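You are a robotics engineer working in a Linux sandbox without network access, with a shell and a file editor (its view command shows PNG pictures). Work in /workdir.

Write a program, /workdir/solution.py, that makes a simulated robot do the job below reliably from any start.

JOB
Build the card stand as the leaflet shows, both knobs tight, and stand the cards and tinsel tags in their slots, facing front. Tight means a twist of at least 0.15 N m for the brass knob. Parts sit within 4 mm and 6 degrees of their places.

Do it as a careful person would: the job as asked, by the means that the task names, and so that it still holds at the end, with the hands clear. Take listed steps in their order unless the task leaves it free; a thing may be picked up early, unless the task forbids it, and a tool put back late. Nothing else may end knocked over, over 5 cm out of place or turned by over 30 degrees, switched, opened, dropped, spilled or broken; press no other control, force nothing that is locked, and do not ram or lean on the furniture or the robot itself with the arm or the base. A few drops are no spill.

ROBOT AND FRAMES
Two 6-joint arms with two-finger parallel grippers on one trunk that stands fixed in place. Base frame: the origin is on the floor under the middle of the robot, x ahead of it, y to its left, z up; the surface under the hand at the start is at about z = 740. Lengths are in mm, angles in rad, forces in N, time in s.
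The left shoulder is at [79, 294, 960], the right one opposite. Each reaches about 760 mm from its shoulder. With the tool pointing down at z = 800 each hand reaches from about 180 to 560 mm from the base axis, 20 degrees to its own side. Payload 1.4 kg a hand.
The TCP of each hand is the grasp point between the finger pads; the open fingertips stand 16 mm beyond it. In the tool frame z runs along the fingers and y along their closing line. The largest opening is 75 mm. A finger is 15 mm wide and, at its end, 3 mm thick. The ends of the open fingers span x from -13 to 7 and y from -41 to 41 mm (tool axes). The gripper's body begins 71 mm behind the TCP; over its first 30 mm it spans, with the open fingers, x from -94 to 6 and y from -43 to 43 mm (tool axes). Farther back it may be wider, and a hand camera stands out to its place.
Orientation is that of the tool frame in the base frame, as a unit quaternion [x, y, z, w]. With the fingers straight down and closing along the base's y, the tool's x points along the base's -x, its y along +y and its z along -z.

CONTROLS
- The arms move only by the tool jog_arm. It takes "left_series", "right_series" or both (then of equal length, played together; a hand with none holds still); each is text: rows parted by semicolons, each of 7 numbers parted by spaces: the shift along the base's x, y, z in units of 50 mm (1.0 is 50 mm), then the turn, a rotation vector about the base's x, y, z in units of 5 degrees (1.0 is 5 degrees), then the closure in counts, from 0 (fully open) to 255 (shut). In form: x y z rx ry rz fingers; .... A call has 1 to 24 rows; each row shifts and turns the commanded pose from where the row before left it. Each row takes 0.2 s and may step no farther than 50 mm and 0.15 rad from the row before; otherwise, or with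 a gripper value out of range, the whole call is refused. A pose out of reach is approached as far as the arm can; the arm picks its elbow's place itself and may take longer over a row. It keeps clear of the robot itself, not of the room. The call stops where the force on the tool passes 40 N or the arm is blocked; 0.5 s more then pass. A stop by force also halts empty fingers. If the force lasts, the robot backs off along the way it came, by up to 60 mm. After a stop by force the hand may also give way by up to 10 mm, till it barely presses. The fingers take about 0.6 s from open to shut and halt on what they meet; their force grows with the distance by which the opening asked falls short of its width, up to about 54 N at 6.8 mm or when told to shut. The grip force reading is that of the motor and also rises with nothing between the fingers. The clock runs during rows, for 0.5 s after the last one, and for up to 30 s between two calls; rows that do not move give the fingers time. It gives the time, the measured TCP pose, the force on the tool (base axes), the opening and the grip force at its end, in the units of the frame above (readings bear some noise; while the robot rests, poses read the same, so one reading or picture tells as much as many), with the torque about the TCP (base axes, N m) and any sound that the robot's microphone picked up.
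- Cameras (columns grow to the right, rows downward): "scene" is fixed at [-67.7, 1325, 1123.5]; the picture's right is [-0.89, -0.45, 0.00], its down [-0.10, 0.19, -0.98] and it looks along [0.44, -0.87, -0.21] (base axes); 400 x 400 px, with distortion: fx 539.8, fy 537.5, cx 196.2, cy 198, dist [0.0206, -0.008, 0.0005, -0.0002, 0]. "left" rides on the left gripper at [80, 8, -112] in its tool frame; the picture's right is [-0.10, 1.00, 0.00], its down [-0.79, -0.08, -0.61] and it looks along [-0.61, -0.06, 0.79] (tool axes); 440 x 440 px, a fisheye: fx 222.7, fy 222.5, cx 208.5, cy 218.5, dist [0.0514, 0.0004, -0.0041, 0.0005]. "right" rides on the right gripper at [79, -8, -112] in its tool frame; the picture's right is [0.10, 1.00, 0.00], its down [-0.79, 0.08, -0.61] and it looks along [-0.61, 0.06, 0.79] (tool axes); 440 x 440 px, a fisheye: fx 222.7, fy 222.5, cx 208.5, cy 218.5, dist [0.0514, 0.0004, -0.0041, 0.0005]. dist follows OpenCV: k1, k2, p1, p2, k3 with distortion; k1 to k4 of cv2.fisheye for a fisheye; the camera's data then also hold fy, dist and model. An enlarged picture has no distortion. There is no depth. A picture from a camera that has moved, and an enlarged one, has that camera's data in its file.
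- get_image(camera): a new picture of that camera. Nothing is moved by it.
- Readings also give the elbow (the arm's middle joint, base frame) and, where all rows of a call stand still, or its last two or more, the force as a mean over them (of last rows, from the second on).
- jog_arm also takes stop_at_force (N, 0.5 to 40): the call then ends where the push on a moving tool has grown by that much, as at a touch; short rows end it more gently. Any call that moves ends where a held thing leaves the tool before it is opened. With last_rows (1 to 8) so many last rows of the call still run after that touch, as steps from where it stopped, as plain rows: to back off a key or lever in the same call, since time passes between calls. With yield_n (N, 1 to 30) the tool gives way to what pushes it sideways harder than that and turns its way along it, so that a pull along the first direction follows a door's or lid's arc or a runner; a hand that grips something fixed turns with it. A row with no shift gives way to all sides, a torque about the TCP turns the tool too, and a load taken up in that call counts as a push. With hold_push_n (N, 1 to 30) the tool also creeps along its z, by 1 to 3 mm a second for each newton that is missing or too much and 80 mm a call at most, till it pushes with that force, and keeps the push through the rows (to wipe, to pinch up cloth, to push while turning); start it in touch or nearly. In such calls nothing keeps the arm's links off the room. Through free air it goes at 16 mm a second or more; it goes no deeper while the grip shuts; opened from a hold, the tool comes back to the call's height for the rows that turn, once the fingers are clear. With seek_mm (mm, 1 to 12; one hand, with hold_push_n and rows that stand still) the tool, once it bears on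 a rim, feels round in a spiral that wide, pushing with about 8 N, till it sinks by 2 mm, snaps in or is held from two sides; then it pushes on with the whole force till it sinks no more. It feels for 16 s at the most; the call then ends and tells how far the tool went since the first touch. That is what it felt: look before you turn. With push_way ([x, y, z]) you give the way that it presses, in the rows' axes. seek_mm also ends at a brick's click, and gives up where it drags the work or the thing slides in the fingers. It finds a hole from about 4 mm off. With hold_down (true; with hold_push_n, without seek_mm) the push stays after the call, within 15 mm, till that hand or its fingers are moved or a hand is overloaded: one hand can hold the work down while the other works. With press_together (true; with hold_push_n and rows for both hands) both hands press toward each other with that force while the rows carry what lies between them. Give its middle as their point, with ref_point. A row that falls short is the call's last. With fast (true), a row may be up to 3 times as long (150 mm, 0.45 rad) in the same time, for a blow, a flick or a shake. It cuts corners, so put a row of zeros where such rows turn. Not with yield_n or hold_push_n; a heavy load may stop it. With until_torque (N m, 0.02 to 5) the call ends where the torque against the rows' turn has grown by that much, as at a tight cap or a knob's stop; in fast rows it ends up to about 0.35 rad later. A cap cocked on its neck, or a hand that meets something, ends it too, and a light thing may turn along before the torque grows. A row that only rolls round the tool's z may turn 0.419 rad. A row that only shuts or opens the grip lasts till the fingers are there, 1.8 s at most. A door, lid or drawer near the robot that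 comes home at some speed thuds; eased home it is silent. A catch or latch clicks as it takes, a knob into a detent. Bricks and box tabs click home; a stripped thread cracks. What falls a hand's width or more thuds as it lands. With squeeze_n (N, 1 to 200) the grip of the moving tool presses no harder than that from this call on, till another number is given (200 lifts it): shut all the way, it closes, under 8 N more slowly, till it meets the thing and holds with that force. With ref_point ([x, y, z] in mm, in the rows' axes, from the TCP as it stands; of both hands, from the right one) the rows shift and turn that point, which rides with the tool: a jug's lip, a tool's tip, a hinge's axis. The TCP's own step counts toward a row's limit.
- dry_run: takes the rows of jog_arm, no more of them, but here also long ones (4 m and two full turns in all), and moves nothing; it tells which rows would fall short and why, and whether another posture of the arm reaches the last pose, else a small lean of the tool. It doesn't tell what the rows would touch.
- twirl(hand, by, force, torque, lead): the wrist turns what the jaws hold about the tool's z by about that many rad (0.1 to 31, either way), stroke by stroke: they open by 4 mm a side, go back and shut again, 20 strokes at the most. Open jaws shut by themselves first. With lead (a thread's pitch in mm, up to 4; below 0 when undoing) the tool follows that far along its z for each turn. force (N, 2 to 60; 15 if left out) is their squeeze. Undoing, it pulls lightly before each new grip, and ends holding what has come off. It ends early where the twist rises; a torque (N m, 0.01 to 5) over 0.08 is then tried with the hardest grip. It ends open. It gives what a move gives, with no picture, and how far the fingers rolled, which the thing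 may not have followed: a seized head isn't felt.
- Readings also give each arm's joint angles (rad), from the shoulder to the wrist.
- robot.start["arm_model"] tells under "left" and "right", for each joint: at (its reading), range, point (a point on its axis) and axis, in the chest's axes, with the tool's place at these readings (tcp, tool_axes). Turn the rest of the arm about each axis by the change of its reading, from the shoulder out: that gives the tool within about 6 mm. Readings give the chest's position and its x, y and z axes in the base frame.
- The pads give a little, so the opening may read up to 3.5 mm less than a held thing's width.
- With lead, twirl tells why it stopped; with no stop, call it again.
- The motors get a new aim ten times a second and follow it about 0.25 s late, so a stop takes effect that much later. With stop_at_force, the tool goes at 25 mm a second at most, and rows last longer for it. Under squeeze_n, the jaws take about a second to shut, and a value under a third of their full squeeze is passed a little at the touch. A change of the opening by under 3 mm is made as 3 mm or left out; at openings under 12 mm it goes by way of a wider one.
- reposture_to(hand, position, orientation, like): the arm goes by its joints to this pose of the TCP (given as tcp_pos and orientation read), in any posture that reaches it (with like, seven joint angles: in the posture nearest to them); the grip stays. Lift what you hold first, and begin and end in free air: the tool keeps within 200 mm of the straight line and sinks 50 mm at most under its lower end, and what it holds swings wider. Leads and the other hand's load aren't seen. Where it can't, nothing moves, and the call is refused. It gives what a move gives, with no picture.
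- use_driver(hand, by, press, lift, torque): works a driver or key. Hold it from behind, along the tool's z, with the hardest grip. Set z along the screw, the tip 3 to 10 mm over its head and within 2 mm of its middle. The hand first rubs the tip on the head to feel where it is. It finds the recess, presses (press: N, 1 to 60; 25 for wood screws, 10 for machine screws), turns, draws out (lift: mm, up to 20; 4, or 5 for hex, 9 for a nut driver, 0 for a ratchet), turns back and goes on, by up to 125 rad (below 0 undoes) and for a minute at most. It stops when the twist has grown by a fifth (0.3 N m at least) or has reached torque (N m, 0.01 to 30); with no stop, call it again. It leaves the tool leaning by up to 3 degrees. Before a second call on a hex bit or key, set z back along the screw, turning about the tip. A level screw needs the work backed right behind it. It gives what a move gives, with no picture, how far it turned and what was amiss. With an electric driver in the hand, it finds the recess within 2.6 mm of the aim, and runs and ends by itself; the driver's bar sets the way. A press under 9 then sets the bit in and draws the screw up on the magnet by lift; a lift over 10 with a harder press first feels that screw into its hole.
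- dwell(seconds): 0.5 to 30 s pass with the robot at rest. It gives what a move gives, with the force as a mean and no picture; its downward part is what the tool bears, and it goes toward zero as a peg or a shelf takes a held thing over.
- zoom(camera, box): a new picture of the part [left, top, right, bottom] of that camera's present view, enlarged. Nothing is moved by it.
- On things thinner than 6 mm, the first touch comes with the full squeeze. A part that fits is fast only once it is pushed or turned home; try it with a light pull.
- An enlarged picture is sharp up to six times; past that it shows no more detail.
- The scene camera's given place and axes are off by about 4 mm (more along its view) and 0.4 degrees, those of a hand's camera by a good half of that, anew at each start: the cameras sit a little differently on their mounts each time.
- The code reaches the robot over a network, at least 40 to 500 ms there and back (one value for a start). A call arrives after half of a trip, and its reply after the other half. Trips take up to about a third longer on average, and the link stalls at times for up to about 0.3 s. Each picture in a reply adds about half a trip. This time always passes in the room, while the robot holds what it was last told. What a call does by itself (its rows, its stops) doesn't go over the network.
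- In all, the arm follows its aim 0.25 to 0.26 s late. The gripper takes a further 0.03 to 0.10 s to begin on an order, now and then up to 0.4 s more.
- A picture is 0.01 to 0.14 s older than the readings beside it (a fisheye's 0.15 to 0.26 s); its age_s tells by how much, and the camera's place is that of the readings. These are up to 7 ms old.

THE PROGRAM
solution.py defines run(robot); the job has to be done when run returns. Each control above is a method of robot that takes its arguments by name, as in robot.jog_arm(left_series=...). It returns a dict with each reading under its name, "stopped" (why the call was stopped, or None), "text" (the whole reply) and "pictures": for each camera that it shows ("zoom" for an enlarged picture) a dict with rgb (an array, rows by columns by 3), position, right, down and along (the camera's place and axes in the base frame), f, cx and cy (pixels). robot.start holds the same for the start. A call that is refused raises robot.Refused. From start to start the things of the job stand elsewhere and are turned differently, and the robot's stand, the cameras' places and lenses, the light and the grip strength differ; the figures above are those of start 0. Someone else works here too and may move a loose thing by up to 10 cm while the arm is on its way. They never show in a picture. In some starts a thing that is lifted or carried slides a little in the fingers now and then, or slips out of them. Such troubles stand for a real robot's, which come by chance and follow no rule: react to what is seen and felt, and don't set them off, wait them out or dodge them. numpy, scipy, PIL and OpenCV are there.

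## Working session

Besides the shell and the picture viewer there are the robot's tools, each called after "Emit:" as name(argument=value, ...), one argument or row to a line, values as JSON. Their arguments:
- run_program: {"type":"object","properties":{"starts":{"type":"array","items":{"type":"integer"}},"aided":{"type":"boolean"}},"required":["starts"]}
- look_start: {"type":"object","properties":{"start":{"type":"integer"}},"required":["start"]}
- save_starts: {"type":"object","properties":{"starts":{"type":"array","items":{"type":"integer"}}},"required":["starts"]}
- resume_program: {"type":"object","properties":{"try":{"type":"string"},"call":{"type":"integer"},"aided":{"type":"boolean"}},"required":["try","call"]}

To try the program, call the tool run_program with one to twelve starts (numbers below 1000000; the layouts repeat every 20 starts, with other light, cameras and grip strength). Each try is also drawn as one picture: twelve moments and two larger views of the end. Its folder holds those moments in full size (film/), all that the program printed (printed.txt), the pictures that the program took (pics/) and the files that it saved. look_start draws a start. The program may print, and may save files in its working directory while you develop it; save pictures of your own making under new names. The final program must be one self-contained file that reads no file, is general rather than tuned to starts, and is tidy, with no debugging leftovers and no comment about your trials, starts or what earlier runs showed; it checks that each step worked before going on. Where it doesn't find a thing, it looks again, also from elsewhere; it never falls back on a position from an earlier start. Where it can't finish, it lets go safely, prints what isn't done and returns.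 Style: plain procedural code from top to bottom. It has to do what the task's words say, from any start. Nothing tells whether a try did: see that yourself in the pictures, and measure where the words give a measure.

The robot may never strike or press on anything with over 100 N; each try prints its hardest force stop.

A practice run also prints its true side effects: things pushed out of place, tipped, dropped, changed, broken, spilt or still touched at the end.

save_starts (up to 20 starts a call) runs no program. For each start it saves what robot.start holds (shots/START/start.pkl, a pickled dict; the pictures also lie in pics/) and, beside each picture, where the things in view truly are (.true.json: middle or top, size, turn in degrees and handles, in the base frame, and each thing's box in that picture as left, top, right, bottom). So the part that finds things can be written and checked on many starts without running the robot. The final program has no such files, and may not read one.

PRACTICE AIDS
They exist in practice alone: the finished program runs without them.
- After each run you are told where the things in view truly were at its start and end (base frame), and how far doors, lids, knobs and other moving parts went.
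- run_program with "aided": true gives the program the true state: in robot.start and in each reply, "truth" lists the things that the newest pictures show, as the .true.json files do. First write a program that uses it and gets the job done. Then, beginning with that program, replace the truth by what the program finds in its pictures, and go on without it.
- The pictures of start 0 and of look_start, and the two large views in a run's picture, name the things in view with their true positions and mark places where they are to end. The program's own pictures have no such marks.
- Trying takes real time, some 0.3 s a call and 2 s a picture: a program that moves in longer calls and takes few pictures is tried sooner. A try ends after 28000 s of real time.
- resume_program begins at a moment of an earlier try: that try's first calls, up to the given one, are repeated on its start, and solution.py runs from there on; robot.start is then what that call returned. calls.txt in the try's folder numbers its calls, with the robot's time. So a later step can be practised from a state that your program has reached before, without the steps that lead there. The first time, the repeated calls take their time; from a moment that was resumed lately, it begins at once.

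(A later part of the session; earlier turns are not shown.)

```bash
cd /workdir/dev; cat p6_look.py
```

```text
# ---------------------------------------------------------------- looking

def zoom_box(lens, points, border=12):
    """The square of a camera's view that just holds these points, if it is worth enlarging."""
    size = lens["image"].shape[0]
    uv = np.clip(project(lens, points), 0, size)
    side = int(max(np.ptp(uv, axis=0).max() + 2 * border, 80))
    left, top = (int(v) for v in np.clip((uv.min(0) + uv.max(0) - side) / 2, 0, size - side))
    return [left, top, left + side, top + side] if side < 245 else None


def take_picture(camera, points=None, border=12):
    """A picture from a camera, enlarged so that it just shows these points of the room."""
    part = points is not None and zoom_box(now.lenses[camera], apply(inv(pose_of(camera + " camera")), points), border)
    if part:
        return prepare(now.robot.zoom(camera=camera, box=part)["pictures"]["zoom"], now.gains[camera])
    return prepare(now.robot.get_image(camera=camera)["pictures"][camera], now.gains[camera])


def balance(camera, pic):
    """Sets the camera's gains by the colour of the table. Gives the picture anew."""
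    eye = pose_of(camera + " camera")
    points = apply(inv(eye), now.rng.uniform((200, -500, TABLE_Z), (700, 600, TABLE_Z), (1500, 3)))
    uv = project(pic, points)
    bare = in_picture(pic, uv) & (cast(view_from(eye)[1], unit(points), eye[2, :3])[0] > np.linalg.norm(points, axis=1) - 1)
    now.gains[camera] = now.gains[camera] * WOOD / np.median(sample(pic, uv[None])[0][bare], axis=0)
    return prepare(pic, now.gains[camera])


def corners_of(*names):
    return np.vstack([blocks_of([placed(name)])[:, 6:, :3].reshape(-1, 3) for name in names])


def view_from(camera_pose):
    """The names of the things, the scene in a camera's axes, and where up is."""
    names, scene = world_scene()
    return names, [(model, inv(camera_pose) @ T) for model, T in scene], camera_pose[2, :3]


def is_card(name):
    return now.things[name].kind.endswith(("card", "tag"))


def fit_thing(camera, pic, name, whole=False, extra=0.0):
    """Fits a thing (whole: with all that rides on it; the bar always with its posts) to a picture, without taking the result in."""
    names, scene, up = view_from(pose_of(camera + " camera"))
    group = [names.index(n) for n in riders(name) if whole or n == name or name == "bar" and now.things[n].kind == "post"]
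    _, slope, cov = relation(name, camera + " camera")
    step, information, matched, weight = fit_model([pic], scene, group, up, cov + extra)
    index = group[0]
    scene[index] = scene[index][0], scene[index][1] @ step_pose(step)
    expected, seen = seen_colours(pic, scene, index, up)
    colour = colour_match(seen, expected).mean() if len(seen) > 8 else 0.5
    return SimpleNamespace(name=name, slope=slope, cov=cov + extra, step=step, pose=pose_of(name) @ step_pose(step),
                           information=information, matched=matched, weight=weight, colour=colour, whole=whole and len(group) > 1,
                           merit=weight * (matched - 0.5) * colour,
                           good=matched > 0.45 and weight > 2 and colour > (0.1 if is_card(name) else 0.2))


def tempered(information, name, whole=False):
    """What is left of a fit's information when the errors of the models are allowed for.
    Pictures tell little of how a slim thing is turned about its own axis."""
    floor = spread(1.0, 0.4) if whole else spread(0.15, (0.08, 0.08, 30 if now.things[name].kind in ("post", "knob") else 0.08))
    return np.linalg.solve(2 * np.eye(6) + information @ floor, information)


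def take_in(fit):
    prior, raw = fit.cov + spread(0.02, 0.01), fit.information + spread(1e-4, 1e-2)
    correct(fit.slope, fit.step + np.linalg.solve(raw, np.linalg.solve(prior, fit.step)), tempered(raw, fit.name, fit.whole))


def best_guess(camera, pic, name, guesses, beat=0.0, axis=None):
    """Fits a thing from each of these (parent, pose, covariance), and keeps the best fit if it is good enough,
    and if the picture shows where the thing lies along this axis."""
    thing = now.things[name]
    best = beat, None, thing.parent, thing.pose, now.cov.copy()
    room = fixtures(riders(name), now.furniture[:1])
    for guess in guesses:
        put(name, *guess)
        fit = fit_thing(camera, pic, name, whole=True)
        own_share = guess[2] @ np.linalg.solve(fit.cov, fit.step)
        inside = gap(blocks_of([(MODELS[thing.kind], pose_of(name) @ step_pose(own_share))]), room) < -9
        shown = axis is None or np.linalg.solve(np.eye(6) + fit.cov @ fit.information, fit.cov)[axis, axis] < fit.cov[axis, axis] / 3
        if fit.good and fit.merit > best[0] and shown and not inside:
            best = fit.merit, fit, thing.parent, thing.pose, now.cov.copy()
    _, fit, thing.parent, thing.pose, now.cov = best
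    if fit:
        now.cov[thing.at, thing.at] *= 3
        take_in(fit)
    return fit


def check_slots(camera, pic, name):
    """A beam's edges fit whichever way up it is, so this looks for the face whose middle line is dark."""
    names, scene, up = view_from(pose_of(camera + " camera"))
    (model, C), turns, darkness = scene[names.index(name)], (0, 180, 90, -90), []
    middle = shift(0, 0, model["high"][2] / 2)
    for turn in turns:
        face = C @ middle @ turn_y(turn) @ (shift(0, 0, 11) if turn % 180 else middle)
        points = apply(face, [(x, s * y, 0) for y in (12, 21, 30, 50, 60, 70) for s in (-1, 1) for x in (-7, 7, -2, -1, 0, 1, 2)])
        uv = project(pic, points)
        shown = in_picture(pic, uv) & (cast(scene, unit(points), up)[0] > np.linalg.norm(points, axis=1) - 1)
        across = unit(project(pic, points[::7] + face[:3, 1]) - uv[::7])[:, ::-1] * (-1, 1)
        wide = np.abs(((uv[1::7] - uv[::7]) * across).sum(1)) > 5
        levels = sample(pic, uv.reshape(12, 7, 2)).sum(2)[shown.reshape(12, 7).all(1) & wide] + 60
        darkness.append(1 - np.median(levels[:, 2:].min(1) / levels[:, :2].min(1)) if len(levels) > 3 else 0.14)
    if max(darkness) > darkness[0] + 0.13:
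        relabel(name, middle @ turn_y(turns[np.argmax(darkness)]) @ inv(middle))
        loosen(name, spread(2, 2))
        raise Trouble("the slots of the %s face another way" % name)


def measure(camera, pic, name, whole=False):
    """Corrects what is known of a thing from a picture, allowing for more play if it fits badly. Gives the fit."""
    thing, fit = now.things[name], fit_thing(camera, pic, name, whole)
    if fit.matched < 0.66 and fit.weight > 5 and thing.parent != camera:      # a hand sees what it holds edge-on
        for scale in (2, 12) if thing.parent in HANDS else (2,):
            extra = scale * play_of(name)
            moved = fit_thing(camera, pic, name, whole, extra)
            if moved.good and moved.matched > max(fit.matched + 0.12, 0.72 * fit.good):
                loosen(name, extra)
                if name == "base" and riders(name)[1:]:
                    doubt_posture(camera, name, 3 * extra)
                fit = moved
                break
    long = thing.kind in BEAMS and holder_of(name) != "base" or thing.kind == "post" and thing.parent in HANDS
    if long and fit.weight > 6 and thing.parent != camera:
        # Long edges fit wherever along them the model lies, and the holding hand does not see the ends.
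        slides = [(0, y, 0) for y in range(15, 91, 15)] if thing.kind in BEAMS else [(0, 0, z) for z in (4, 8)]
        doubt = spread((1, 8, 3), 1.5) if thing.kind in BEAMS else spread((1.5, 1.5, 2.5), 1.5)
        along = [(thing.parent, thing.pose @ shift(*np.multiply(way, s)), doubt) for way in slides for s in (-1, 1)]
        slid = best_guess(camera, pic, name, along, max(fit.merit, 0) + 1 + 0.04 * fit.weight, np.argmax(slides[0]))
        if slid:
            say("   slid", name)
            return slid
    if fit.good:
        take_in(fit)
        if thing.kind in BEAMS and holder_of(name) != "base":
            check_slots(camera, pic, name)
    return fit


def ends_of(name):
    """The two points of a part's foot that have to meet its seat."""
    kind = now.things[name].kind
    half = min(MODELS[kind]["high"][1], 148 if kind == "bar" else 118)
    return np.array([(0, -half, 0), (0, half, 0)])


def doubt_about(names, information=0.0):
    """How unsure (mm) the ends of the first thing are against the others, or else in the room, given this further
    information on the steps of the things and of a camera."""
    poses, slopes = zip(*map(locate, names))
    cov = block_diag(np.vstack(slopes) @ now.cov @ np.vstack(slopes).T, spread(3, 0.5))
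    cov = np.linalg.solve(np.eye(len(cov)) + np.dot(cov, information), cov)
    variances = []
    for end in ends_of(names[0]):
        point, slope = poses[0] @ shift(*end), np.zeros((3, len(cov)))
        slope[:, :6] = adjoint(shift(*-end))[:3]
        if len(names) > 1:
            k = 1 + np.argmin([np.linalg.norm((T - point)[:2, 3]) for T in poses[1:]])
            slope[:, 6 * k:6 * k + 6] = -adjoint(inv(point) @ poses[k])[:3]
        variances.append(np.diag(slope @ cov @ slope.T) @ (1, 0.7, 0.3))
    return np.sqrt(np.mean(variances))


def choose_view(hand, names, points, stay, busy, lowest):
    """Joint angles at which the hand's camera, showing these points, tells most about the first thing's place among the others.
    It keeps away from the poses (busy) that the other hand is about to take, and looks down by at least so many degrees."""
    room, start = fixtures(), joints_now(hand)
    rival = np.concatenate([arm_blocks(other(hand))] + [blocks_of(arm_links(other(hand), joints_for(other(hand), T)[0], 44)) for T in busy])
    middle, mount, lens = points.mean(0), now.things[hand + " camera"].pose, now.lenses[hand]
    size, opening = np.linalg.norm(points - middle, axis=1).max(), now.arms[hand].opening
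    candidates = [(0.0, start)] if stay and clearance(hand, start, opening, room, rival) > 20 else []
    for k in range(4000):
        azimuth, elevation, distance = now.rng.uniform((-115, lowest, 190), (115, 70, 270 + min(k / 6, 280)))
        pose = shift(*middle) @ turn_z(azimuth) @ turn_y(elevation) @ shift(-distance - 0.4 * size, 0, 0)
        pose = pose @ turn_y(90) @ turn_z(90) @ turn_x(-now.rng.uniform(12, 28)) @ turn_y(now.rng.uniform(-15, 15))
        q, margin = joints_for(hand, pose @ inv(mount))
        if margin > 0.1 and clearance(hand, q, opening, room, rival) > 30:
            candidates.append((0.4 + np.linalg.norm((q - start) * LEVERS) / 1500, q))
            if len(candidates) == 24:
                break
    all_names, scene = world_scene()
    own = len(all_names) + 2 + 4 * HANDS.index(hand)
    best = np.inf, start
    for cost, q in candidates:
        scene[own:own + 4] = arm_links(hand, q, opening)
        camera = scene[own][1] @ mount
        view, seen = [(model, inv(camera) @ T) for model, T in scene], apply(inv(camera), points)
        part = np.array(zoom_box(lens, seen) or (0, 0, 440, 440))
        zoom, information = max(1, 330 / (part[2] - part[0])), np.zeros((6 * len(names) + 6,) * 2)
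        for k, index in enumerate(map(all_names.index, names)):
            found = edge_points(lens, view, [index], camera[2, :3])
            if found:
                shown = np.all((found["uv"] > part[:2]) & (found["uv"] < part[2:]), axis=1)
                J = found["J"][shown] * zoom * np.sqrt(found["share"][shown, None])
                slope = np.hstack([np.eye(6, 6 * len(names), 6 * k), -adjoint(inv(view[index][1]))])
                information += slope.T @ tempered(J.T @ J, names[k]) @ slope
        cost += 30 * np.mean(~in_picture(lens, project(lens, seen), 10)) + 7 * np.log(doubt_about(names, information) + 0.2)
        best = min(best, (cost, q), key=lambda b: b[0])
    return best[1]


def go_and_view(hand, names, points, stay=True, busy=(), lowest=5):
    """Takes the hand's camera to a good view, without disturbing the other arm."""
    for _ in range(3):
        view = choose_view(hand, names, points, stay, busy, lowest)
        if np.abs(view - joints_now(hand)).max() < 0.01:
            return
        path = find_path(hand, view, (28, 16))
        if path is not None:
            return follow(hand, path[1:])


# ---------------------------------------------------------------- finding things

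def ways_to_lie(kind):
    """The poses in which a thing may rest over the table's origin."""
    if kind in HOLDERS:
        return [np.eye(4)]
    rests = []
    for turn in (0, 90, -90, 180) if kind in BEAMS else (0, 90) if kind == "knob" else (90, -90):
        corners = apply(turn_y(turn), MODELS[kind]["blocks"][:, 6:, :3].reshape(-1, 3))
        middle = (corners.min(0) + corners.max(0)) / 2
        rests.append(shift(-middle[0], -middle[1], -corners[:, 2].min()) @ turn_y(turn))
    return rests


def search(camera, pic, name, middle, reach, headings=np.arange(0, 360, 3), raised=0.0):
    """Looks for a thing anywhere within reach of a point; raised is how far over the table it may lie."""
    kind, eye = now.things[name].kind, pose_of(camera + " camera")
    group = [(MODELS[now.things[n].kind], inv(pose_of(name)) @ pose_of(n)) for n in riders(name)]
    seen_from = eye[:3, 3] - (*middle, TABLE_Z) if np.ptp(headings) < 90 else np.array([0, 0, 3000.0])
    rests, beam, found = [shift(0, 0, raised / 2) @ rest for rest in ways_to_lie(kind)], kind in BEAMS, []
    for rest in rests[:1] if beam else rests:
        pattern = template([(model, rest @ T) for model, T in group], seen_from)
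        turns = headings[headings < 180] if beam else headings[::120 if rest[2, 2] > 0.9 else 10] if kind == "knob" else headings
        for score, T in search_plane(pic, eye, pattern, middle, reach, turns, 6):
            found += [(score, T, each) for each in (rests if beam else [rest])]
    found.sort(key=lambda guess: -guess[0])
    doubt = spread((15, 15, 0.3 + raised / 2), (0.05 + raised / 6, 0.05 + raised / 6, 3))
    guesses = [(score, (None, T @ rest, adjoint(inv(rest)) @ doubt @ adjoint(inv(rest)).T)) for score, T, rest in found[:12]]
    first = [guess for score, guess in guesses if score > 0.9 * found[0][0]]
    others = [guess for score, guess in guesses[len(first):] if score > 0.6 * found[0][0]]
    here = fit_thing(camera, pic, name, whole=True)
    beat = here.good * here.merit * (1.3 if now.things[name].parent else 0.99)
    return best_guess(camera, pic, name, first, beat) or best_guess(camera, pic, name, others, beat) or here.good and measure(
        camera, pic, name, whole=True)


def holder_of(name):
    """The thing on the table, or the hand, that carries this one; or else itself."""
    parent = None if name in HANDS else now.things[name].parent
    return name if parent is None else holder_of(parent)


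def refind(name):
    """Looks for a thing where it was and around there, from several places."""
    holder, middle = holder_of(name), corners_of(name).mean(0)
    for attempt in range(4):
        free = [hand for hand in HANDS if not now.arms[hand].held]
        hand = sorted(free, key=lambda hand: -SIDE[hand] * middle[1])[attempt // 2 % len(free)]
        points = np.vstack([corners_of(name) + (x * 45 * attempt, y * 45 * attempt, 0) for x in (-1, 1) for y in (-1, 1)])
        loosen(holder, play_of(holder))
        if attempt:
            park(other(hand))
        go_and_view(hand, [name], points, attempt == 0, lowest=42 if attempt % 2 else 5)
        pic = take_picture(hand, points, 40)
        if holder != "base":
            measure(hand, pic, "base", whole=True)
        if holder in HOLDERS:
            place = pose_of(holder)
            fit = measure(hand, pic, holder, whole=True)
            if not fit.good or fit.matched < 0.66:
                fit = search(hand, pic, holder, place[:2, 3], 130, heading(place) + np.arange(-30, 31, 3))
            if name != holder:
                fit = measure(hand, pic, name)
            if fit and fit.good and fit.matched > 0.62 - 0.06 * attempt:
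                return
            if attempt == 0 or name == holder:
                continue
        if search(hand, pic, name, middle[:2], 130 + 50 * attempt, raised=18):
            return
    raise Trouble("cannot find the " + name)


def lay_out():
    """Enters all things, still out of sight, with the places that they have in their holders."""
    for k, kind in enumerate(["base", "rack", "post tray", "red rail", "green rail", "blue rail", "bar"]):
        add_thing(kind, kind, None, shift(3000 + 500 * k, 0, 0), spread(1, 1))
    in_slot = spread((0.6, 0.7, 0.3), (0.2, 2.0, 0.5))
    for k in range(2):
        add_thing("side %d" % k, "side", "rack", shift(80 * k, 0, 6), in_slot)
        add_thing("post %d" % k, "post", "post tray", shift(44 * k - 22, 99, 13) @ turn_x(90), spread((1, 0.5, 2), (0.3, 0.5, 1)))
        add_thing("knob %d" % k, "knob", "post tray", shift(22 - 44 * k, -136, 8), spread((1, 1, 0.5), (1, 1, 0.1)))
    for k in range(7):
        add_thing("tag %d" % k, "white tag", "rack", shift(43 * k - 17.5, 123, 6) @ turn_y(-1), in_slot)
    for kind, x, y in (("navy card", 175, 0), ("yellow card", 230, 0), ("winter card", 292, 43)):
        add_thing(kind, kind, "rack", shift(x, y, 6), in_slot)


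def survey():
    """Finds the base, the holders and the loose beams, from further places as long as one is missing."""
    tilts = np.arange(-30, 31, 3)
    wanted = {"base": ((500, 30), 180, tilts, 0), "rack": ((310, -340), 170, tilts, 0), "post tray": ((300, 80), 190, tilts, 0)}
    wanted.update({name: ((450, 300), 380, np.arange(0, 180, 3), 18) for name in BEAMS})
    views = [("left", (335, 130, 995), -15, 18, ["base"]), ("left", (380, 420, 995), 10, 15, BEAMS),
             ("right", (300, -330, 995), 0, 20, ["rack"]), ("right", (335, -130, 995), 20, 18, ["base", "post tray"]),
             ("left", (300, 180, 985), -30, 8, wanted), ("right", (400, -200, 985), 10, 25, wanted),
             ("left", (450, 330, 985), 20, 25, wanted), ("right", (260, -300, 975), -10, 8, wanted),
             ("left", (420, 100, 985), -20, 25, wanted), ("left", (300, 480, 975), 30, 10, wanted)]
    found, balanced = [], []
    for k, (hand, place, yaw, pitch, names) in enumerate(views):
        if k > 3 and len(found) == len(wanted):
            break
        travel(hand, joints_for(hand, tool_pose(place, yaw, pitch, yaw))[0])
        pic = take_picture(hand)
        if hand not in balanced:
            pic = balance(hand, pic)
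            balanced.append(hand)
        for name in found:
            if name not in BEAMS:
                measure(hand, pic, name, whole=True)
        found += [name for name in names if name not in found and search(hand, pic, name, *wanted[name])]
    if len(found) < len(wanted):
        raise Trouble("cannot find the " + ", ".join(name for name in wanted if name not in found))
    now.table_front = min(corners_of("rack", "post tray")[:, 0])
    now.furniture += [(LEAFLET, shift(*pose_of("base")[:3, 3])), (TUB, pose_of("rack"))]


def sort_tags():
    """Tells the three green tags from the four white ones by the share of green in their faces."""
    tags, shares, neither = ["tag %d" % k for k in range(7)], {}, 0.1
    for name in tags[3:] + tags * 2:
        if name in shares:
            continue
        go_and_view("right", [name], corners_of(*tags[tags.index(name):][:4]), False)
        pic = take_picture("right")
        measure("right", pic, "rack", whole=True)
        names, scene, up = view_from(pose_of("right camera"))
        for tag in tags:
            expected, seen = seen_colours(pic, scene, names.index(tag), up, 1000)
            face = seen[expected[:, 2] > 0.6 * expected[:, 0]] + 10
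            if len(face) > 120 and unit(inv(scene[names.index(tag)][1])[:3, 3])[0] < -0.3:
                shares[tag] = max(shares.get(tag, 0), np.mean(face[:, 1] > 1.6 * face[:, 0]))
        values = np.array([shares.get(tag, neither) for tag in tags])
        say("   greenness", 10 * values)
        if np.sum(values > neither) == 3 or np.sum(values < neither) == 4:
            break
    for k in np.argsort(values)[-3:]:
        now.things[tags[k]].kind = "green tag"
```

```bash
cd /workdir/dev; cat p7_grips.py
```

```text
# ---------------------------------------------------------------- choosing grips

HANDOVER_COST, EDGE_COST, PICK_SLACKS = 7.0, 25.0, (20, 14, 10)


def pad_places(kind):
    """Where the middle of the pads may lie on a part, (y, z), and what speaks against it."""
    half, top = MODELS[kind]["high"][1:]
    if kind == "post":
        return [(y, z, 0.9 * y + abs(z - 110) / 40) for y in (0, 3, 5, 7, 9) for z in (80, 110, 150)]
    if kind == "knob":
        return [(0, 14.5, 0)]
    if kind == "side":
        return [(-8, 56, 0), (-40, 94, 1), (-46, 60, 1.5), (-46, 25, 2), (40, 18, 2), (0, 18, 2)]
    if kind in BEAMS:
        return [(y, top - 12, max(abs(y) / 25, abs(y) / 5 - 16)) for y in range(-150, 151, 30)]
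    if "tag" in kind:
        places = [(0, 87, 0), (0, 91, 1.5), (13, 86, 0.3), (14, 90, 1.8), (27, 78, 1.2), (27, 14, 2)]
    else:
        places = [(y, top - down, y / 35 + cost) for y in (0, half / 2, half - 14) for down, cost in ((14, 0), (8, 1.5))]
        places += [(half - 14, top * part, 2) for part in (0.7, 0.45, 0.15)]
    return places + [(-y, z, cost) for y, z, cost in places if y]


def twins(kind):
    """The turns that leave a part as it is."""
    return [turn_z(a) for a in range(0, 360, 180 if kind in BEAMS else {"post": 90, "knob": 20}.get(kind, 360))]


def make_grip(kind, pose, width, cost=0.0, number=-1):
    """A grip: the tool's pose in the part, the width held, a cost, and how far back the fingers stand clear."""
    back = 36.0
    while gap(blocks_of([(hand_model(0), pose @ shift(0, 0, -back))]), MODELS[kind]["blocks"]) < 16:
        back += 6
    return SimpleNamespace(pose=pose, width=width, cost=cost, number=number, back=shift(0, 0, -back))


@lru_cache(maxsize=None)
def grips_of(kind):
    """The grips by a part's faces; for a side that lies flat, also by the edges of its highest or lowest step."""
    model, grips = MODELS[kind], []
    for y, z, cost in pad_places(kind):
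        faces = [(shift(0, y, z), 2 * model["high"][0])]
        if kind in BEAMS:
            faces.append((shift(0, y, model["high"][2] / 2) @ turn_y(90), model["high"][2]))
        for (middle, width), angle, flip in product(faces, range(-180, 180, 15), (90, -90)):
            pose = middle @ turn_x(angle) @ turn_z(flip) @ turn_y(180) @ inv(PAD)
            hand = blocks_of([(hand_model(round(width + 4)), pose)])
            if gap(hand[:4], model["blocks"]) > 12 and gap(hand[4:], model["blocks"]) > 1:
                grips.append(make_grip(kind, pose, width, cost, len(grips)))
    if kind == "side":
        for middle, face, angle, flip in product((shift(0, -40, 100), shift(0, 54, 20) @ turn_x(90)), (0, 180), range(-30, 31, 15), (0, 180)):
            pose = middle @ turn_y(face) @ shift(2.5 - 7 * abs(np.sin(angle * DEG)), 0, 0) @ turn_y(90 + angle) @ turn_z(flip) @ shift(0, 0, -16)
            grips.append(make_grip(kind, pose, 40, EDGE_COST + abs(angle) / 10, len(grips)))
    return grips


def options(kind, pose, rise, grips, hands=HANDS, swings=(), askew=0, leeway=0):
    """The ways in which an arm can reach a part at a pose, lift it, back off from it and swing it about its axis;
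    cheapest first. A hand that stands askew about that axis rolls the part as it shuts."""
    found = []
    for grip, twin, hand in product(grips, twins(kind), hands):
        tool = pose @ turn_z(askew) @ twin @ grip.pose
        if tool[2, 2] > 0.2:
            continue
        poses = [tool, tool @ grip.back, shift(0, 0, rise) @ tool] + [pose @ turn_z(a) @ twin @ grip.pose for a in swings]
        margin, least = 1.0, 0.06 - 0.015 * leeway
        for T in poses:
            margin = min(margin, joints_for(hand, T)[1]) if margin > least else margin
        if margin > least:
            cost = grip.cost + 14 * max(0, 0.25 - margin) + 1.5 * (1 + tool[2, 2]) + abs(askew) / 4
            cost += now.whim * now.rng.random()
            found.append(SimpleNamespace(cost=cost, hand=hand, grip=grip, twin=twin, tool=tool, poses=poses, askew=askew,
                                         leeway=leeway, full=None))
    return sorted(found, key=lambda option: option.cost)


def full_cost(option, room, slacks):
    """An option's cost with its nearness to other things, with the jaws wider than the part by the best of some slacks."""
    if option.full is None:
        option.full = np.inf
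        for slack in slacks:
            least, opening = 10.0, option.grip.width + slack
            for T in option.poses + [option.tool @ shift(0, 0, -20)]:
                if least > 1 - option.leeway:
                    least = min(least, clearance(option.hand, joints_for(option.hand, T)[0], opening, room))
            cost = option.cost + 0.06 * ((10 - least) ** 2 + (10 - slack / 2) ** 2)
            if least > 1 - option.leeway and cost < option.full:
                option.full, option.opening = cost, opening
            if least > 8:
                break
    return option.full


def cheapest(choices, room, slacks, count):
    found = []
    for option in choices:
        if len(found) >= count:
            break
        if full_cost(option, room, slacks) < np.inf:
            found.append(option)
    return sorted(found, key=lambda option: option.full)


def present_grip(hand):
    """The grip in which a hand holds its part."""
    thing, width = now.things[now.arms[hand].held], now.arms[hand].width
    return make_grip(thing.kind, inv(thing.pose), width, EDGE_COST * (width > 30))


# ---------------------------------------------------------------- passing a part from hand to hand

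def crowding(held, grip):
    """What speaks against taking a part in one grip from a hand that holds it in another."""
    holder = blocks_of([(hand_model(round(held.width + 16)), held.pose)])
    apart = min(gap(holder, blocks_of([(hand_model(round(grip.width + 20)), grip.pose @ back)])) for back in (np.eye(4), grip.back))
    return 0.25 * max(0, 20 - apart) if apart > (6 if held.number < 0 else 10) else np.inf


def meeting_place(hand, held, grip, kind):
    """Joint angles at which this hand can pass a part from one grip to the other hand's, or None."""
    taker, room, load = other(hand), fixtures(), (MODELS[kind], inv(held.pose))
    between = inv(held.pose) @ grip.pose
    starts = joints_now(hand), joints_now(taker)

    def rate(T):
        (own, own_margin), (q, margin) = joints_for(hand, T), joints_for(taker, T @ between)
        margin = min(margin, own_margin)
        if margin > 0.12:
            margin = min(margin, joints_for(taker, T @ between @ grip.back)[1], joints_for(hand, T @ held.back)[1])
        way = np.linalg.norm((own - starts[0]) * LEVERS) + np.linalg.norm((q - starts[1]) * LEVERS)
        return way / 800 + 10 * max(0, 0.45 - margin) + np.linalg.norm(T[:3, 3] - (380, -40, 1020)) / 200, margin, T, own, q

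    found = [rate(T) for T in now.meetings[hand]]
    for _ in range(300):
        toward, pitch = -SIDE[hand] * now.rng.uniform(-20, 110), now.rng.uniform(0, 110)
        found.append(rate(tool_pose(now.rng.uniform((280, -250, 900), (500, 150, 1150)), toward + now.rng.uniform(-120, 120), pitch, toward)))
    for size in (1.0, 0.5):
        found.sort(key=lambda f: f[0])
        if found[0][1] < -0.3 * size:
            return None
        found += [rate(f[2] @ step_pose(now.rng.normal(size=6) * np.repeat((50, 0.3), 3) * size)) for f in found[:25] * 6]
    searches = 0
    for _, _, T, own, q in sorted((f for f in found if f[1] > 0.12), key=lambda f: f[0])[:80]:
        mine, its = arm_links(hand, own, held.width), arm_links(taker, q, grip.width + 20)
        behind, away = joints_for(taker, T @ between @ grip.back)[0], joints_for(hand, T @ held.back)[0]
        if (min(gap(blocks_of(mine[1:]), blocks_of(its)), gap(blocks_of(mine), blocks_of(its[1:]))) > 15
                and clearance(hand, own, held.width, room, None, load) > 25 and clearance(taker, q, 50, room) > 25
                and clearance(taker, behind, 50, room) > 20):
            part, searches = [(load[0], T @ load[1])], searches + 1
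            if all(find_path(arm, park_joints(arm), (16,), start, blocks_of(links + part)) is not None
                   for arm, start, links in ((taker, behind, mine), (hand, away, its))):
                now.meetings[hand] = now.meetings[hand][-20:] + [T]
                return own
            if searches == 3:
                break
    return None


def plan_passing(kind, starts, places, best):
    """The cheapest way from one of these holds to one of these places by one or two handovers, if it costs less
    than best: (cost, the hold to start from, the other hand's grip, where they meet)."""
    def turned(grip):
        return [SimpleNamespace(**dict(vars(grip), pose=twin @ grip.pose)) for twin in twins(kind)]

    ways = [(start.full + place.full + HANDOVER_COST, start, place.grip, None)
            for start, place in product(starts, places) if start.hand != place.hand]
    ways += [(start.full + place.full + 2 * HANDOVER_COST + middle.cost + now.rng.random(), start, middle, place.grip)
             for start, place in product(starts[:6], places[:8]) if start.hand == place.hand for middle in grips_of(kind)]
    tried = 0
    for cost, start, first, last in sorted(ways, key=lambda way: way[0]):
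        if cost >= best[0] - 0.5 or tried > (60 if best[0] == np.inf else 12):
            break
        for grip, after in product(turned(first), turned(last) if last else [None]):
            total = cost + crowding(start.grip, grip)
            if after and total < best[0]:
                total += crowding(grip, after)
            if total < best[0] - 0.5:
                tried += 1
                meeting = meeting_place(start.hand, start.grip, grip, kind)
                if meeting is not None and (not after or meeting_place(other(start.hand), grip, after, kind) is not None):
                    best = total, start, grip, meeting
    return best


def direct_pick(picks, places, room):
    """The cheapest of these picks whose grip also serves for one of these places: (cost, pick)."""
    best, by_grip = (np.inf, None), {}
    for place in places:
        by_grip.setdefault((place.hand, place.grip.number), []).append(place)
    pairs = [(pick, place) for pick in picks for place in by_grip.get((pick.hand, pick.grip.number), [])]
    for pick, place in sorted(pairs, key=lambda pair: pair[0].cost + pair[1].cost):
        if pick.cost + place.cost >= best[0]:
            break
        if full_cost(place, room, [12]) < np.inf:
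            best = min(best, (full_cost(pick, room, PICK_SLACKS) + place.full, pick), key=lambda b: b[0])
    return best


def choose_pick(name, places):
    """The best way to pick a part up, with a view to placing it in one of these ways, or else to laying it down elsewhere."""
    kind, room = now.things[name].kind, fixtures([name])
    for leeway in (0, 3):
        for askews in [(0,), (-12, 12, -22, 22)][:1 + (kind == "post")]:
            picks = [pick for askew in askews for pick in options(kind, pose_of(name), 35, grips_of(kind), askew=askew, leeway=leeway)]
            picks.sort(key=lambda pick: pick.cost)
            best = direct_pick(picks, places, room)
            if picks and places and kind != "knob" and best[0] > picks[0].cost + places[0].cost + HANDOVER_COST:
                best = plan_passing(kind, cheapest(picks, room, PICK_SLACKS, 120), cheapest(places, room, [12], 40), best)
            if best[0] < np.inf:
                return best[1]
        spare = [] if is_card(name) else cheapest(picks, room, PICK_SLACKS, 20)
        if spare:
            return spare[0]
    raise Trouble("no grip on the " + name)


def choose_spot(hand, places):
    """The tool's pose that lays the held part on a free spot, as flat as the grip allows, and if possible so that
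    it can be picked up there for one of these places. A knob may also go on the post tray, which both hands reach."""
    kind, (model, held), spots, found = now.things[now.arms[hand].held].kind, load_of(hand), [], []
    rests, room = [rest @ twin for rest in ways_to_lie(kind) for twin in twins(kind)], fixtures()
    for k in range(20000):
        x, y, yaw, tilt = now.rng.uniform((max(240, now.table_front + 40), -500, -180, -90), (560, 500, 180, 90))
        pose = turn_z(yaw) @ turn_y(tilt * (k % 8 == 0)) @ rests[now.rng.integers(len(rests))]
        pose = shift(0, 0, 1 - blocks_of([(model, pose), (hand_model(40), pose @ inv(held))])[:, 6:, 2].min()) @ pose
        floor = (x, y, TABLE_Z) if kind != "knob" or k % 3 else apply(pose_of("post tray"), now.rng.uniform((-26, -146, 9), (26, 90, 9)))
        cost = apply(pose, (model["low"] + model["high"]) / 2)[2] - 3 * pose[2, 2] + np.hypot(floor[0] - 320, floor[1]) / 100
        spots.append((cost, shift(*floor) @ pose))
    for cost, pose in sorted(spots, key=lambda spot: spot[0]):
        if found and (len(found) == 80 or cost > found[0][1] + 6):
            break
        (q, margin), (over, over_margin) = (joints_for(hand, shift(0, 0, z) @ pose @ inv(held)) for z in (0, 30))
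        if min(margin, over_margin) > 0.1 and all(clearance(hand, at, 50, room, None, (model, held)) > least for at, least in ((q, 0), (over, 16))):
            picks = options(kind, pose, 35, grips_of(kind)) if places else []
            found.append((min(direct_pick(picks, places, room)[0], 50) + cost, cost, pose @ inv(held)))
    if not found:
        raise Trouble("no free spot for the " + kind)
    return min(found, key=lambda spot: spot[0])[2]


def choose_handover(hand, step, places):
    """How the hand can place the part that it holds, or else the other hand's grip on it and where they meet."""
    kind, room, held = now.things[step.name].kind, fixtures(), present_grip(hand)
    here = cheapest(places_for(step, [held], [hand], leeway=4), room, [12], 20)
    best = (here[0].full - 4 if here else np.inf, None, None, None)
    if kind != "knob":
        best = plan_passing(kind, [SimpleNamespace(hand=hand, grip=held, full=0.0)], cheapest(places, room, [12], 40), best)
    return (here[0], None, None) if here and not best[1] else (None, *best[2:])


# ---------------------------------------------------------------- the places in the stand

SIDE_FOOT, POST_FOOT, SLOT_DEPTH = 8.0, 26.0, 13.5


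def make_step(name, supports, depth):
    """A part, the poses of its seat on what carries it, and how deep it goes in. While the seat is felt for,
    the aim lies a little aside of it, and sinks if the part passes over it without a touch."""
    return SimpleNamespace(name=name, supports=supports, depth=depth, aside=np.eye(4), sink=0, push=np.zeros(3), hand=None)


def leaflet_steps():
    steps = [make_step("side %d" % k, [("base", shift(-18.3, y, SIDE_FOOT) @ turn_z(90))], 22 - SIDE_FOOT)
             for k, y in enumerate((118, -118))]
    for name, y, top in (("red rail", 40, 40), ("green rail", 0, 78), ("blue rail", -40, 116)):
        steps.append(make_step(name, [("side %d" % k, shift(0, y, top - 14) @ turn_z(-90)) for k in range(2)], 14))
    steps += [make_step("post %d" % k, [("base", shift(65, y, POST_FOOT))], 56 - POST_FOOT) for k, y in enumerate((148, -148))]
    steps.append(make_step("bar", [("post %d" % k, shift(0, 0, 170)) for k in range(2)], 28))
    steps += [make_step("knob %d" % k, [("bar", shift(0, y, 20))], 8) for k, y in enumerate((148, -148))]
    steps.append(make_step("winter card", [("bar", shift(0, 0, 20 - SLOT_DEPTH))], SLOT_DEPTH))
    tags = {kind: [name for name, thing in now.things.items() if thing.kind == kind] for kind in ("green tag", "white tag")}
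    rows = [("blue rail", ["navy card", "yellow card"], (75, -75), 2), ("green rail", tags["green tag"], (79, 0, -79), 1),
            ("red rail", tags["white tag"], (118.5, 39.5, -39.5, -118.5), 0)]
    for rail, names, places, lean in rows:
        # Leaning forward within the slot's play keeps the hand off the cards behind.
        steps += [make_step(name, [(rail, shift(0, y, 26 - SLOT_DEPTH) @ turn_y(-lean))], SLOT_DEPTH) for name, y in zip(names, places)]
    return steps


def seat_of(step):
    """Where a part belongs. A beam lies along the line between its two supports."""
    poses = [pose_of(name) @ T @ shift(0, 0, -step.sink) for name, T in step.supports]
    if len(poses) == 1:
        return poses[0]
    along = unit((poses[0] - poses[1])[:3, 3] * (1, 1, 0))
    return frame(np.array([np.cross(along, (0, 0, 1)), along, (0, 0, 1)]).T, (poses[0] + poses[1])[:3, 3] / 2)


def carrier_of(step):
    return step.supports[0][0] if len(step.supports) == 1 else "base"


def places_for(step, grips, hands=HANDS, leeway=0):
    kind = now.things[step.name].kind
    if kind == "knob":
        return options(kind, seat_of(step) @ shift(0, 0, 5), step.depth + 18, grips, hands, (-35, -70), leeway=leeway)
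    return options(kind, seat_of(step), step.depth + 23, grips, hands, leeway=leeway)


def relabel(name, turn):
    """Turns a part's axes by a turn that leaves the part as it is."""
    thing, slope = now.things[name], adjoint(inv(turn))
    thing.pose = thing.pose @ turn
    now.cov[thing.at] = slope @ now.cov[thing.at]
    now.cov[:, thing.at] = now.cov[:, thing.at] @ slope.T


def off_seat(step):
    return pose_step(inv(seat_of(step)) @ pose_of(step.name))
```

```bash
cd /workdir/dev; sed -n 1,330p p8_job.py
```

```text
# ---------------------------------------------------------------- taking hold and letting go

def look(camera, names, points):
    """Measures these things in one picture. Gives their fits."""
    pic = take_picture(camera, points)
    return [measure(camera, pic, name) for name in names]


def holds(hand, width):
    return max(width - 4.5, 0.7) < now.reply[hand + "_width"] < width + 4


def pinch(hand, goal, back, width, within=2):
    """Brings the open hand, which stands off from a pose, to that pose and shuts it on something so wide.
    Gives how far from the pose it was."""
    settle(hand, goal @ back, PAD, goal[:3, 2], (6,) * 3, 2)
    settle(hand, goal, PAD, goal[:3, 2], (within,) * 3, 3, straight(hand, goal, goal @ back))
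    off = pose_step(inv(goal) @ pose_of(hand))
    if np.linalg.norm(off[:3]) > 6:
        raise Trouble("the %s hand does not get to its grip" % hand)
    set_opening(hand, 0)
    if not holds(hand, width):
        raise Trouble("the %s hand did not shut on what it should" % hand)
    return off


def release(hand, opening, back):
    """Takes the strain off the arm, opens the fingers and draws the hand back."""
    send({hand: aims_along(hand, [joints_now(hand)])[-1:]})
    set_opening(hand, opening)
    follow(hand, straight(hand, pose_of(hand) @ back), 0.4)


def close_on(hand, name, grip, askew=0):
    arm, opening = now.arms[hand], now.arms[hand].opening
    try:
        off = pinch(hand, pose_of(name) @ turn_z(askew) @ grip.pose, grip.back, grip.width)
    except Trouble:
        release(hand, opening, grip.back)
        raise
    held = grip.pose @ step_pose(off * (1, 0, 1, 0, 1, 0))
    turn = adjoint(held @ PAD)
    doubt = np.diag(np.linalg.solve(turn, np.linalg.solve(turn, relation(name, hand)[2]).T)) * (2, 0, 2, 0, 2, 0)
    put(name, hand, inv(held), turn @ (spread((1.5, 0.4, 1.5), (0.7, 1.5, 0.7)) + np.diag(doubt)) @ turn.T)
    arm.held, arm.width = name, grip.width


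def pick_up(name, places):
    def seen():
        pic = take_picture(hand, corners_of(name), 30)
        if thing.parent:
            measure(hand, pic, thing.parent, whole=True)
        return measure(hand, pic, name)

    thing = now.things[name]
    if thing.parent is None:
        refind(name)
    pick = choose_pick(name, places)
    hand, ready = pick.hand, pick.tool @ pick.grip.back
    relabel(name, pick.twin)
    now.arms[hand].opening = pick.opening
    travel(hand, joints_for(hand, ready)[0])
    fit = seen()
    if fit.weight < 3:                       # it is hidden from here
        go_and_view(hand, [name], corners_of(name), False)
        fit = seen()
        travel(hand, joints_for(hand, ready)[0])
    if not fit.good:
        raise Trouble("the %s is not where it was" % name)
    parent = thing.parent
    close_on(hand, name, pick.grip, pick.askew)
    start = shift(*(pose_of(hand) @ PAD)[:3, 3])
    lift, pivot = make_step(name, [(None, start)], 0), inv(pose_of(name)) @ start
    glide(hand, lift, pivot, ramp((0, 0, 0), (0, 35, 0), 12), (2.5, 2.5), period=4)
    if now.reply[hand + "_contact_force"][2] < -6.5 or parent == "rack" and (pose_of(name) @ pivot - start)[2, 3] < 17:
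        glide(hand, lift, pivot, ramp((0, 30, 0), (0, 0, 0), 12), (2.5, 2.5), period=4)
        let_go(hand, parent)
        raise Trouble("the %s does not come free" % name)
    return hand


def let_go(hand, parent):
    arm, back = now.arms[hand], present_grip(hand).back
    attach(arm.held, parent)
    arm.held = None
    release(hand, arm.width + 12, back)


def hand_over(hand, grip, meeting):
    taker, name = other(hand), now.arms[hand].held
    travel(hand, meeting)
    now.arms[taker].opening = grip.width + 20
    travel(taker, joints_for(taker, pose_of(name) @ grip.pose @ grip.back)[0], alone=True)
    fits = [look(camera, [name], corners_of(name))[0] for camera in (hand, taker)]
    if not any(fit.good for fit in fits):
        raise Trouble("the %s is not seen in the hand" % name)
    back = present_grip(hand).back
    close_on(taker, name, grip)
    now.arms[hand].held = None
    set_opening(hand, now.arms[hand].width + 16)
    follow(hand, straight(hand, pose_of(hand) @ back), 0.4)
    return taker


def set_down(hand, places=()):
    name, tool = now.arms[hand].held, choose_spot(hand, places)
    travel(hand, joints_for(hand, shift(0, 0, 30) @ tool)[0])
    settle(hand, tool, PAD, -UP, (4, 4, 2), 2, straight(hand, tool))
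    let_go(hand, None)
    loosen(name, spread(5, 5))


# ---------------------------------------------------------------- sliding the base and the rack within reach

def slide(name, grips, width, slack, goals, lift=0):
    """Takes a thing that stands on the table in these grips ({hand: the tool's pose in it}) and slides it to each goal,
    with the held end raised by so many mm."""
    back = shift(0, 0, -40)
    for hand, grip in grips.items():
        now.arms[hand].opening = width + slack
        travel(hand, joints_for(hand, pose_of(name) @ grip @ back)[0], alone=len(grips) > 1 and hand == HANDS[1])
        if not measure(hand, take_picture(hand), name, whole=True).good:
            raise Trouble("the %s is not where it was" % name)
    start, lags = pose_of(name), {hand: np.zeros(3) for hand in grips}
    try:
        for hand, grip in grips.items():
            pinch(hand, start @ grip, back, width, slack / 5)
        for goal in goals:
            step, push = pose_step(inv(start) @ goal), 3.5 * unit((goal - start)[:3, 3] + lift / 2 * UP)
            poses = [shift(0, 0, lift) @ start @ step_pose(step * part) for part in np.linspace(0, 1, 3 + int(np.linalg.norm(step[:3]) / 6))[1:]]
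            lags = {hand: lags[hand] * UP for hand in grips}
            for _ in range(4):
                aims = {hand: [] for hand in grips}
                for (hand, grip), T in product(grips.items(), poses):
                    q = joints_for(hand, T @ grip)[0]
                    aims[hand].append(aim_at(hand, q, give(hand, q, (T @ grip @ PAD)[:3, 3], lags[hand], push)))
                if send(aims, stop_at_force=25):
                    raise Trouble("the %s does not slide" % name)
                short = {hand: ((poses[-1] @ grip - pose_of(hand)) @ PAD)[:3, 3] * (1, 1, lift > 0) for hand, grip in grips.items()}
                say("     short", short, now.reply[hand + "_width"], now.reply[hand + "_contact_force"])
                if all(np.linalg.norm(way * (1, 1, 2)) < 5 for way in short.values()):
                    break
                lags, poses = {hand: lags[hand] + np.clip(short[hand], -20, 20) for hand in grips}, poses[-1:] * 3
            start = goal
    finally:
        hand = next(iter(grips))
        put(name, None, shift(*(pose_of(hand) @ inv(grips[hand]) - start)[:2, 3], 0) @ start, spread((8, 8, 2), (0.3, 0.3, 2)))
        for hand in grips:
            release(hand, width + slack, back)
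    refind(name)


def stops_for_base():
    """The values of x to slide the base to, so that the hands reach the top bar. The post tray in front of it
    is moved along only where that is needed, and by 3 cm at the most."""
    touch = apply(pose_of("post tray"), [(41, -162, 0), (41, 106, 0)])[:, 0] + 85
    x = max(455, min(touch.max() + 16, 480), touch.mean() - 16)
    return [x - 16, x] if x < touch.max() + 10 else [x]


def draw_base(stops):
    """Slides the base toward the robot by its two sockets."""
    _, y, z = pose_of("base")[:3, 3]
    grips = {hand: shift(65, 148 * SIDE[hand], 44) @ tool_pose((0, 0, 0), 0, 45) @ inv(PAD) for hand in HANDS}
    turn = turn_z(np.interp(stops[-1], (475, 500), (0, 4)) * np.sign(-10 - y))      # this eases the wrist at the top bar
    slide("base", grips, 32, 26, [shift(x, y, z) @ turn for x in stops])
    if len(stops) > 1:
        refind("post tray")


def slide_rack(goal, lift=0):
    """Slides the rack by the wall between the two slots that held the sides. A lift comes first."""
    way = (goal - pose_of("rack"))[:2, 3]
    if np.linalg.norm(way) > 15:
        goals = [shift(*-way, 0) @ goal, goal] if lift else [goal]
        slide("rack", {"right": shift(40, 38, 19) @ tool_pose((0, 0, 0), -90) @ inv(PAD)}, 70, 5, goals, lift)


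# ---------------------------------------------------------------- setting a part into its seat

SWAY = {"side": spread(0.3, (0.05, 1.2, 0.1)), "post": spread(0.2, (0.6, 0.6, 0.1)), "bar": spread((2, 2, 0.2), (0.1, 0.7, 0.5))}


def glide(hand, step, pivot, poses, sweep, push=(0, 0, 0), twist=0.0, period=6):
    """Leads a pose that rides on the held part through these poses over its seat, pushing (N), while the wrist
    sweeps it to and fro in turning directions (mm across and along) and twists it (N mm)."""
    seat, tool, path, extras = seat_of(step) @ step.aside, inv(now.things[step.name].pose @ pivot), [], []
    for k, pose in enumerate(poses):
        phase, fade = 2 * np.pi * (k + 1) / period, min(1, (len(poses) - 1 - k) / 3)
        way = np.array([np.sin(phase), np.sin(0.75 * phase), 0]) * (*sweep, 0) * fade
        force = step.push + (push - step.push) * min(1, (k + 1) / 4)
        path.append(joints_for(hand, seat @ pose @ tool)[0])
        extras.append(give(hand, path[-1], (seat @ pose)[:3, 3], seat[:3, :3] @ way, seat[:3, :3] @ force, twist * np.sin(0.6 * phase) * fade))
    step.push = np.array(push)
    creep(hand, path, extras)
    say("     glide ", pretty(pose_step(inv(seat_of(step)) @ pose_of(step.name) @ pivot)), np.array(end_heights(step)), now.reply[hand + "_contact_force"])


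def ramp(start, end, count):
    """Poses from one (y, z, tilt) to another."""
    return [shift(0, y, z) @ turn_x(tilt) for y, z, tilt in np.linspace(start, end, count + 1)[1:]]


def lower(hand, step, top, bottom, rows, sweep, **options):
    """Lowers the upright part between two heights over its seat. Gives the height of its higher end."""
    glide(hand, step, np.eye(4), ramp((0, top, 0), (0, bottom, 0), rows), sweep, **options)
    return end_heights(step).max()


def end_offsets(step):
    """How far the two ends of a part's foot are from their places."""
    return apply(inv(seat_of(step)) @ pose_of(step.name), ends_of(step.name)) - ends_of(step.name)


def end_heights(step):
    return end_offsets(step)[:, 2]


def is_seated(step, height=2.8):
    off = off_seat(step)
    say("   seated?", step.name, pretty(off), end_heights(step))
    return np.all((end_offsets(step) < (4, 6, height)) & (end_offsets(step) > (-4, -6, -7))) and np.linalg.norm(off[3:]) < 6 * DEG


def hover(hand, step, pivot, pose, recheck, within):
    """Brings a pose that rides on the held part to rest at a pose over its seat, by the cameras."""
    def goal():
        point = now.things[step.name].pose @ pivot
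        return seat_of(step) @ step.aside @ pose @ inv(point), point

    step.push = np.zeros(3)
    settle(hand, *goal(), -UP, (4, 4, 3), 2)
    recheck()
    if np.any(np.abs(miss(hand, *goal())[:3]) > within) or np.linalg.norm(miss(hand, *goal())[3:]) > 0.6 * DEG:
        settle(hand, *goal(), -UP, within, 3)


def slot_in(hand, step, recheck):
    """Dips one corner of a flat part into its slot, slides it to the slot's end, and rights the part."""
    half, rim = MODELS[now.things[step.name].kind]["high"][1], step.depth
    end = np.sign(apply(inv(seat_of(step)), arm_chain(hand, joints_now(hand))[1][4])[1])
    corner, tilt, inset, wall = shift(0, end * half, 0), -end * min(4.5, np.degrees(5 / half)), end * (half - 4), end * (half + 1.5)
    hover(hand, step, corner, shift(0, inset, rim + 4) @ turn_x(tilt), recheck, (1.2, 2, 1.5))
    glide(hand, step, corner, ramp((inset, rim + 3, tilt), (inset, rim - 7.5, tilt), 23), (5, 1))
    if end_heights(step).min() > rim - 2.5:
        return False
    for push, deep in ((0.7, rim - 8.5), (1.5, rim - 9.5)):
        poses = ramp((inset, deep + 1, tilt), (wall, deep, tilt), 6) + ramp((wall, deep, tilt), (wall, deep, 0), 12)
        glide(hand, step, corner, poses, (2.5, 1), (0, end * push, 0), period=4)
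        if end_heights(step).max() < rim - 2.5:
            lower(hand, step, deep, -1.5, 8, (2.5, 2), period=4)
            return True
        if end * off_seat(step)[1] > 5:
            step.sink += 2.5
            break
    return False


def lay_in(hand, step, recheck):
    """Lowers a rail into the notches of the sides, feeling to and fro for them."""
    rim = step.depth
    hover(hand, step, np.eye(4), shift(0, 0, rim + 4), recheck, (1, 0.9, 2.5))
    glide(hand, step, np.eye(4), ramp((0, rim + 3, 0), (0, 10, 0), 6) + ramp((0, 10, 0), (0, 2, 0), 16), (4.5, 1), twist=90)
    if end_heights(step).max() > 8.5:
        return False
    if end_heights(step).max() > 3.5:        # its own notches are not yet over the sides, which sway along with it
        lower(hand, step, 5, 1, 24, (2, 10))
    return lower(hand, step, 1, -3, 8, (2.5, 4), period=4) < 5.5


def stand_in(hand, step, recheck):
    """Dips one corner of a post into its socket, presses it into the socket's corner, and rights the post.
    The corner is one away from the wrist: only that way can a slanted hand push without lifting the foot."""
    rim, tool, room = step.depth, inv(now.things[step.name].pose), fixtures()
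    wrist = unit(apply(inv(seat_of(step)), arm_chain(hand, joints_now(hand))[1][4]))[:2]

    def lean(way, part=1.0):
        return turn_x(-8 * part * way[1]) @ turn_y(8 * part * way[0])

    def merit(way):
        q, margin = joints_for(hand, seat_of(step) @ shift(0, 0, rim) @ lean(way) @ tool)
        return min(100 * margin, 2 * clearance(hand, q, 14, room), 10) - 5 * way @ wrist + now.rng.random()

    def poses(start, end, count):
        return [shift(*way * out, z) @ lean(way, part) for out, z, part in np.linspace(start, end, count + 1)[1:]]

    way = max(np.array(list(product((-1, 1), (-1, 1)))), key=merit)
    corner = shift(*7 * way, 0)
    hover(hand, step, corner, shift(*2.5 * way, rim + 3) @ lean(way), recheck, (1.2, 1.2, 2))
    glide(hand, step, corner, poses((2, rim + 2, 1), (1.5, rim - 3.5, 1), 8), (0, 0), (0, 0, -0.3))
    glide(hand, step, corner, poses((2, rim - 3.5, 1), (8, rim - 6, 1), 12), (2, 2), (*0.65 * way, -1.2), period=4)
    if np.abs(end_offsets(step).mean(0)[:2]).max() > 7:
        step.sink += 4
        return False
    glide(hand, step, corner, poses((8, rim - 6, 1), (7, rim - 13, -0.1), 18), (1.5, 1.5), (*0.45 * way, -1.2), 40, 4)
    if end_heights(step).max() > rim - 7.5 or np.abs(end_offsets(step).mean(0)[:2]).max() > 8:
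        return False
    lower(hand, step, rim - 13, -1.5, 12, (1.5, 1.5), period=4)
    return True


def thread_on(hand, step, recheck):
    """Lowers the bar over both studs. These sway too freely to be felt for."""
    rim = step.depth
    hover(hand, step, np.eye(4), shift(0, 0, rim + 3), recheck, (0.8, 0.8, 2))
    return (lower(hand, step, rim + 2, rim - 5, 8, (0, 0)) < rim - 2 and lower(hand, step, rim - 5, rim - 11, 10, (2, 2)) < rim - 8
            and lower(hand, step, rim - 11, -1.5, 14, (1.5, 1.5), period=4) < 8)


def come_over(hand, step, stay=True):
    """Brings the held part over its seat and measures both, with the other hand's camera from as many places as it takes.
    Gives a function that measures them again."""
    name, watcher, thing = step.name, other(hand), now.things[step.name]
    supports = [n for n, _ in step.supports]
    travel(hand, joints_for(hand, seat_of(step) @ shift(0, 0, step.depth + 22) @ inv(thing.pose))[0])
    (half, top), low = MODELS[thing.kind]["high"][1:], -40 if thing.kind == "knob" else -10
    wide, near = (apply(seat_of(step), list(product((-15, 15), (-half - 12, half + 12), (low, step.depth + 25 + up))))
                  for up in (top, min(top, 50)))
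    busy = [seat_of(step) @ turn_z(angle) @ inv(thing.pose) @ shift(0, 0, -back)
            for angle in ((20, -35, -90) if thing.kind == "knob" else (0,)) for back in (0, 45)]

    def recheck(points=near):
        fits = np.array([[fit.good for fit in look(camera, supports + [name], points)] for camera in (hand, watcher)])
        if not fits[:, -1].any():
            raise Trouble("the %s is not seen" % name)
        if not fits[:, :-1].any():
            raise Trouble("the place for the %s is not seen" % name)
```

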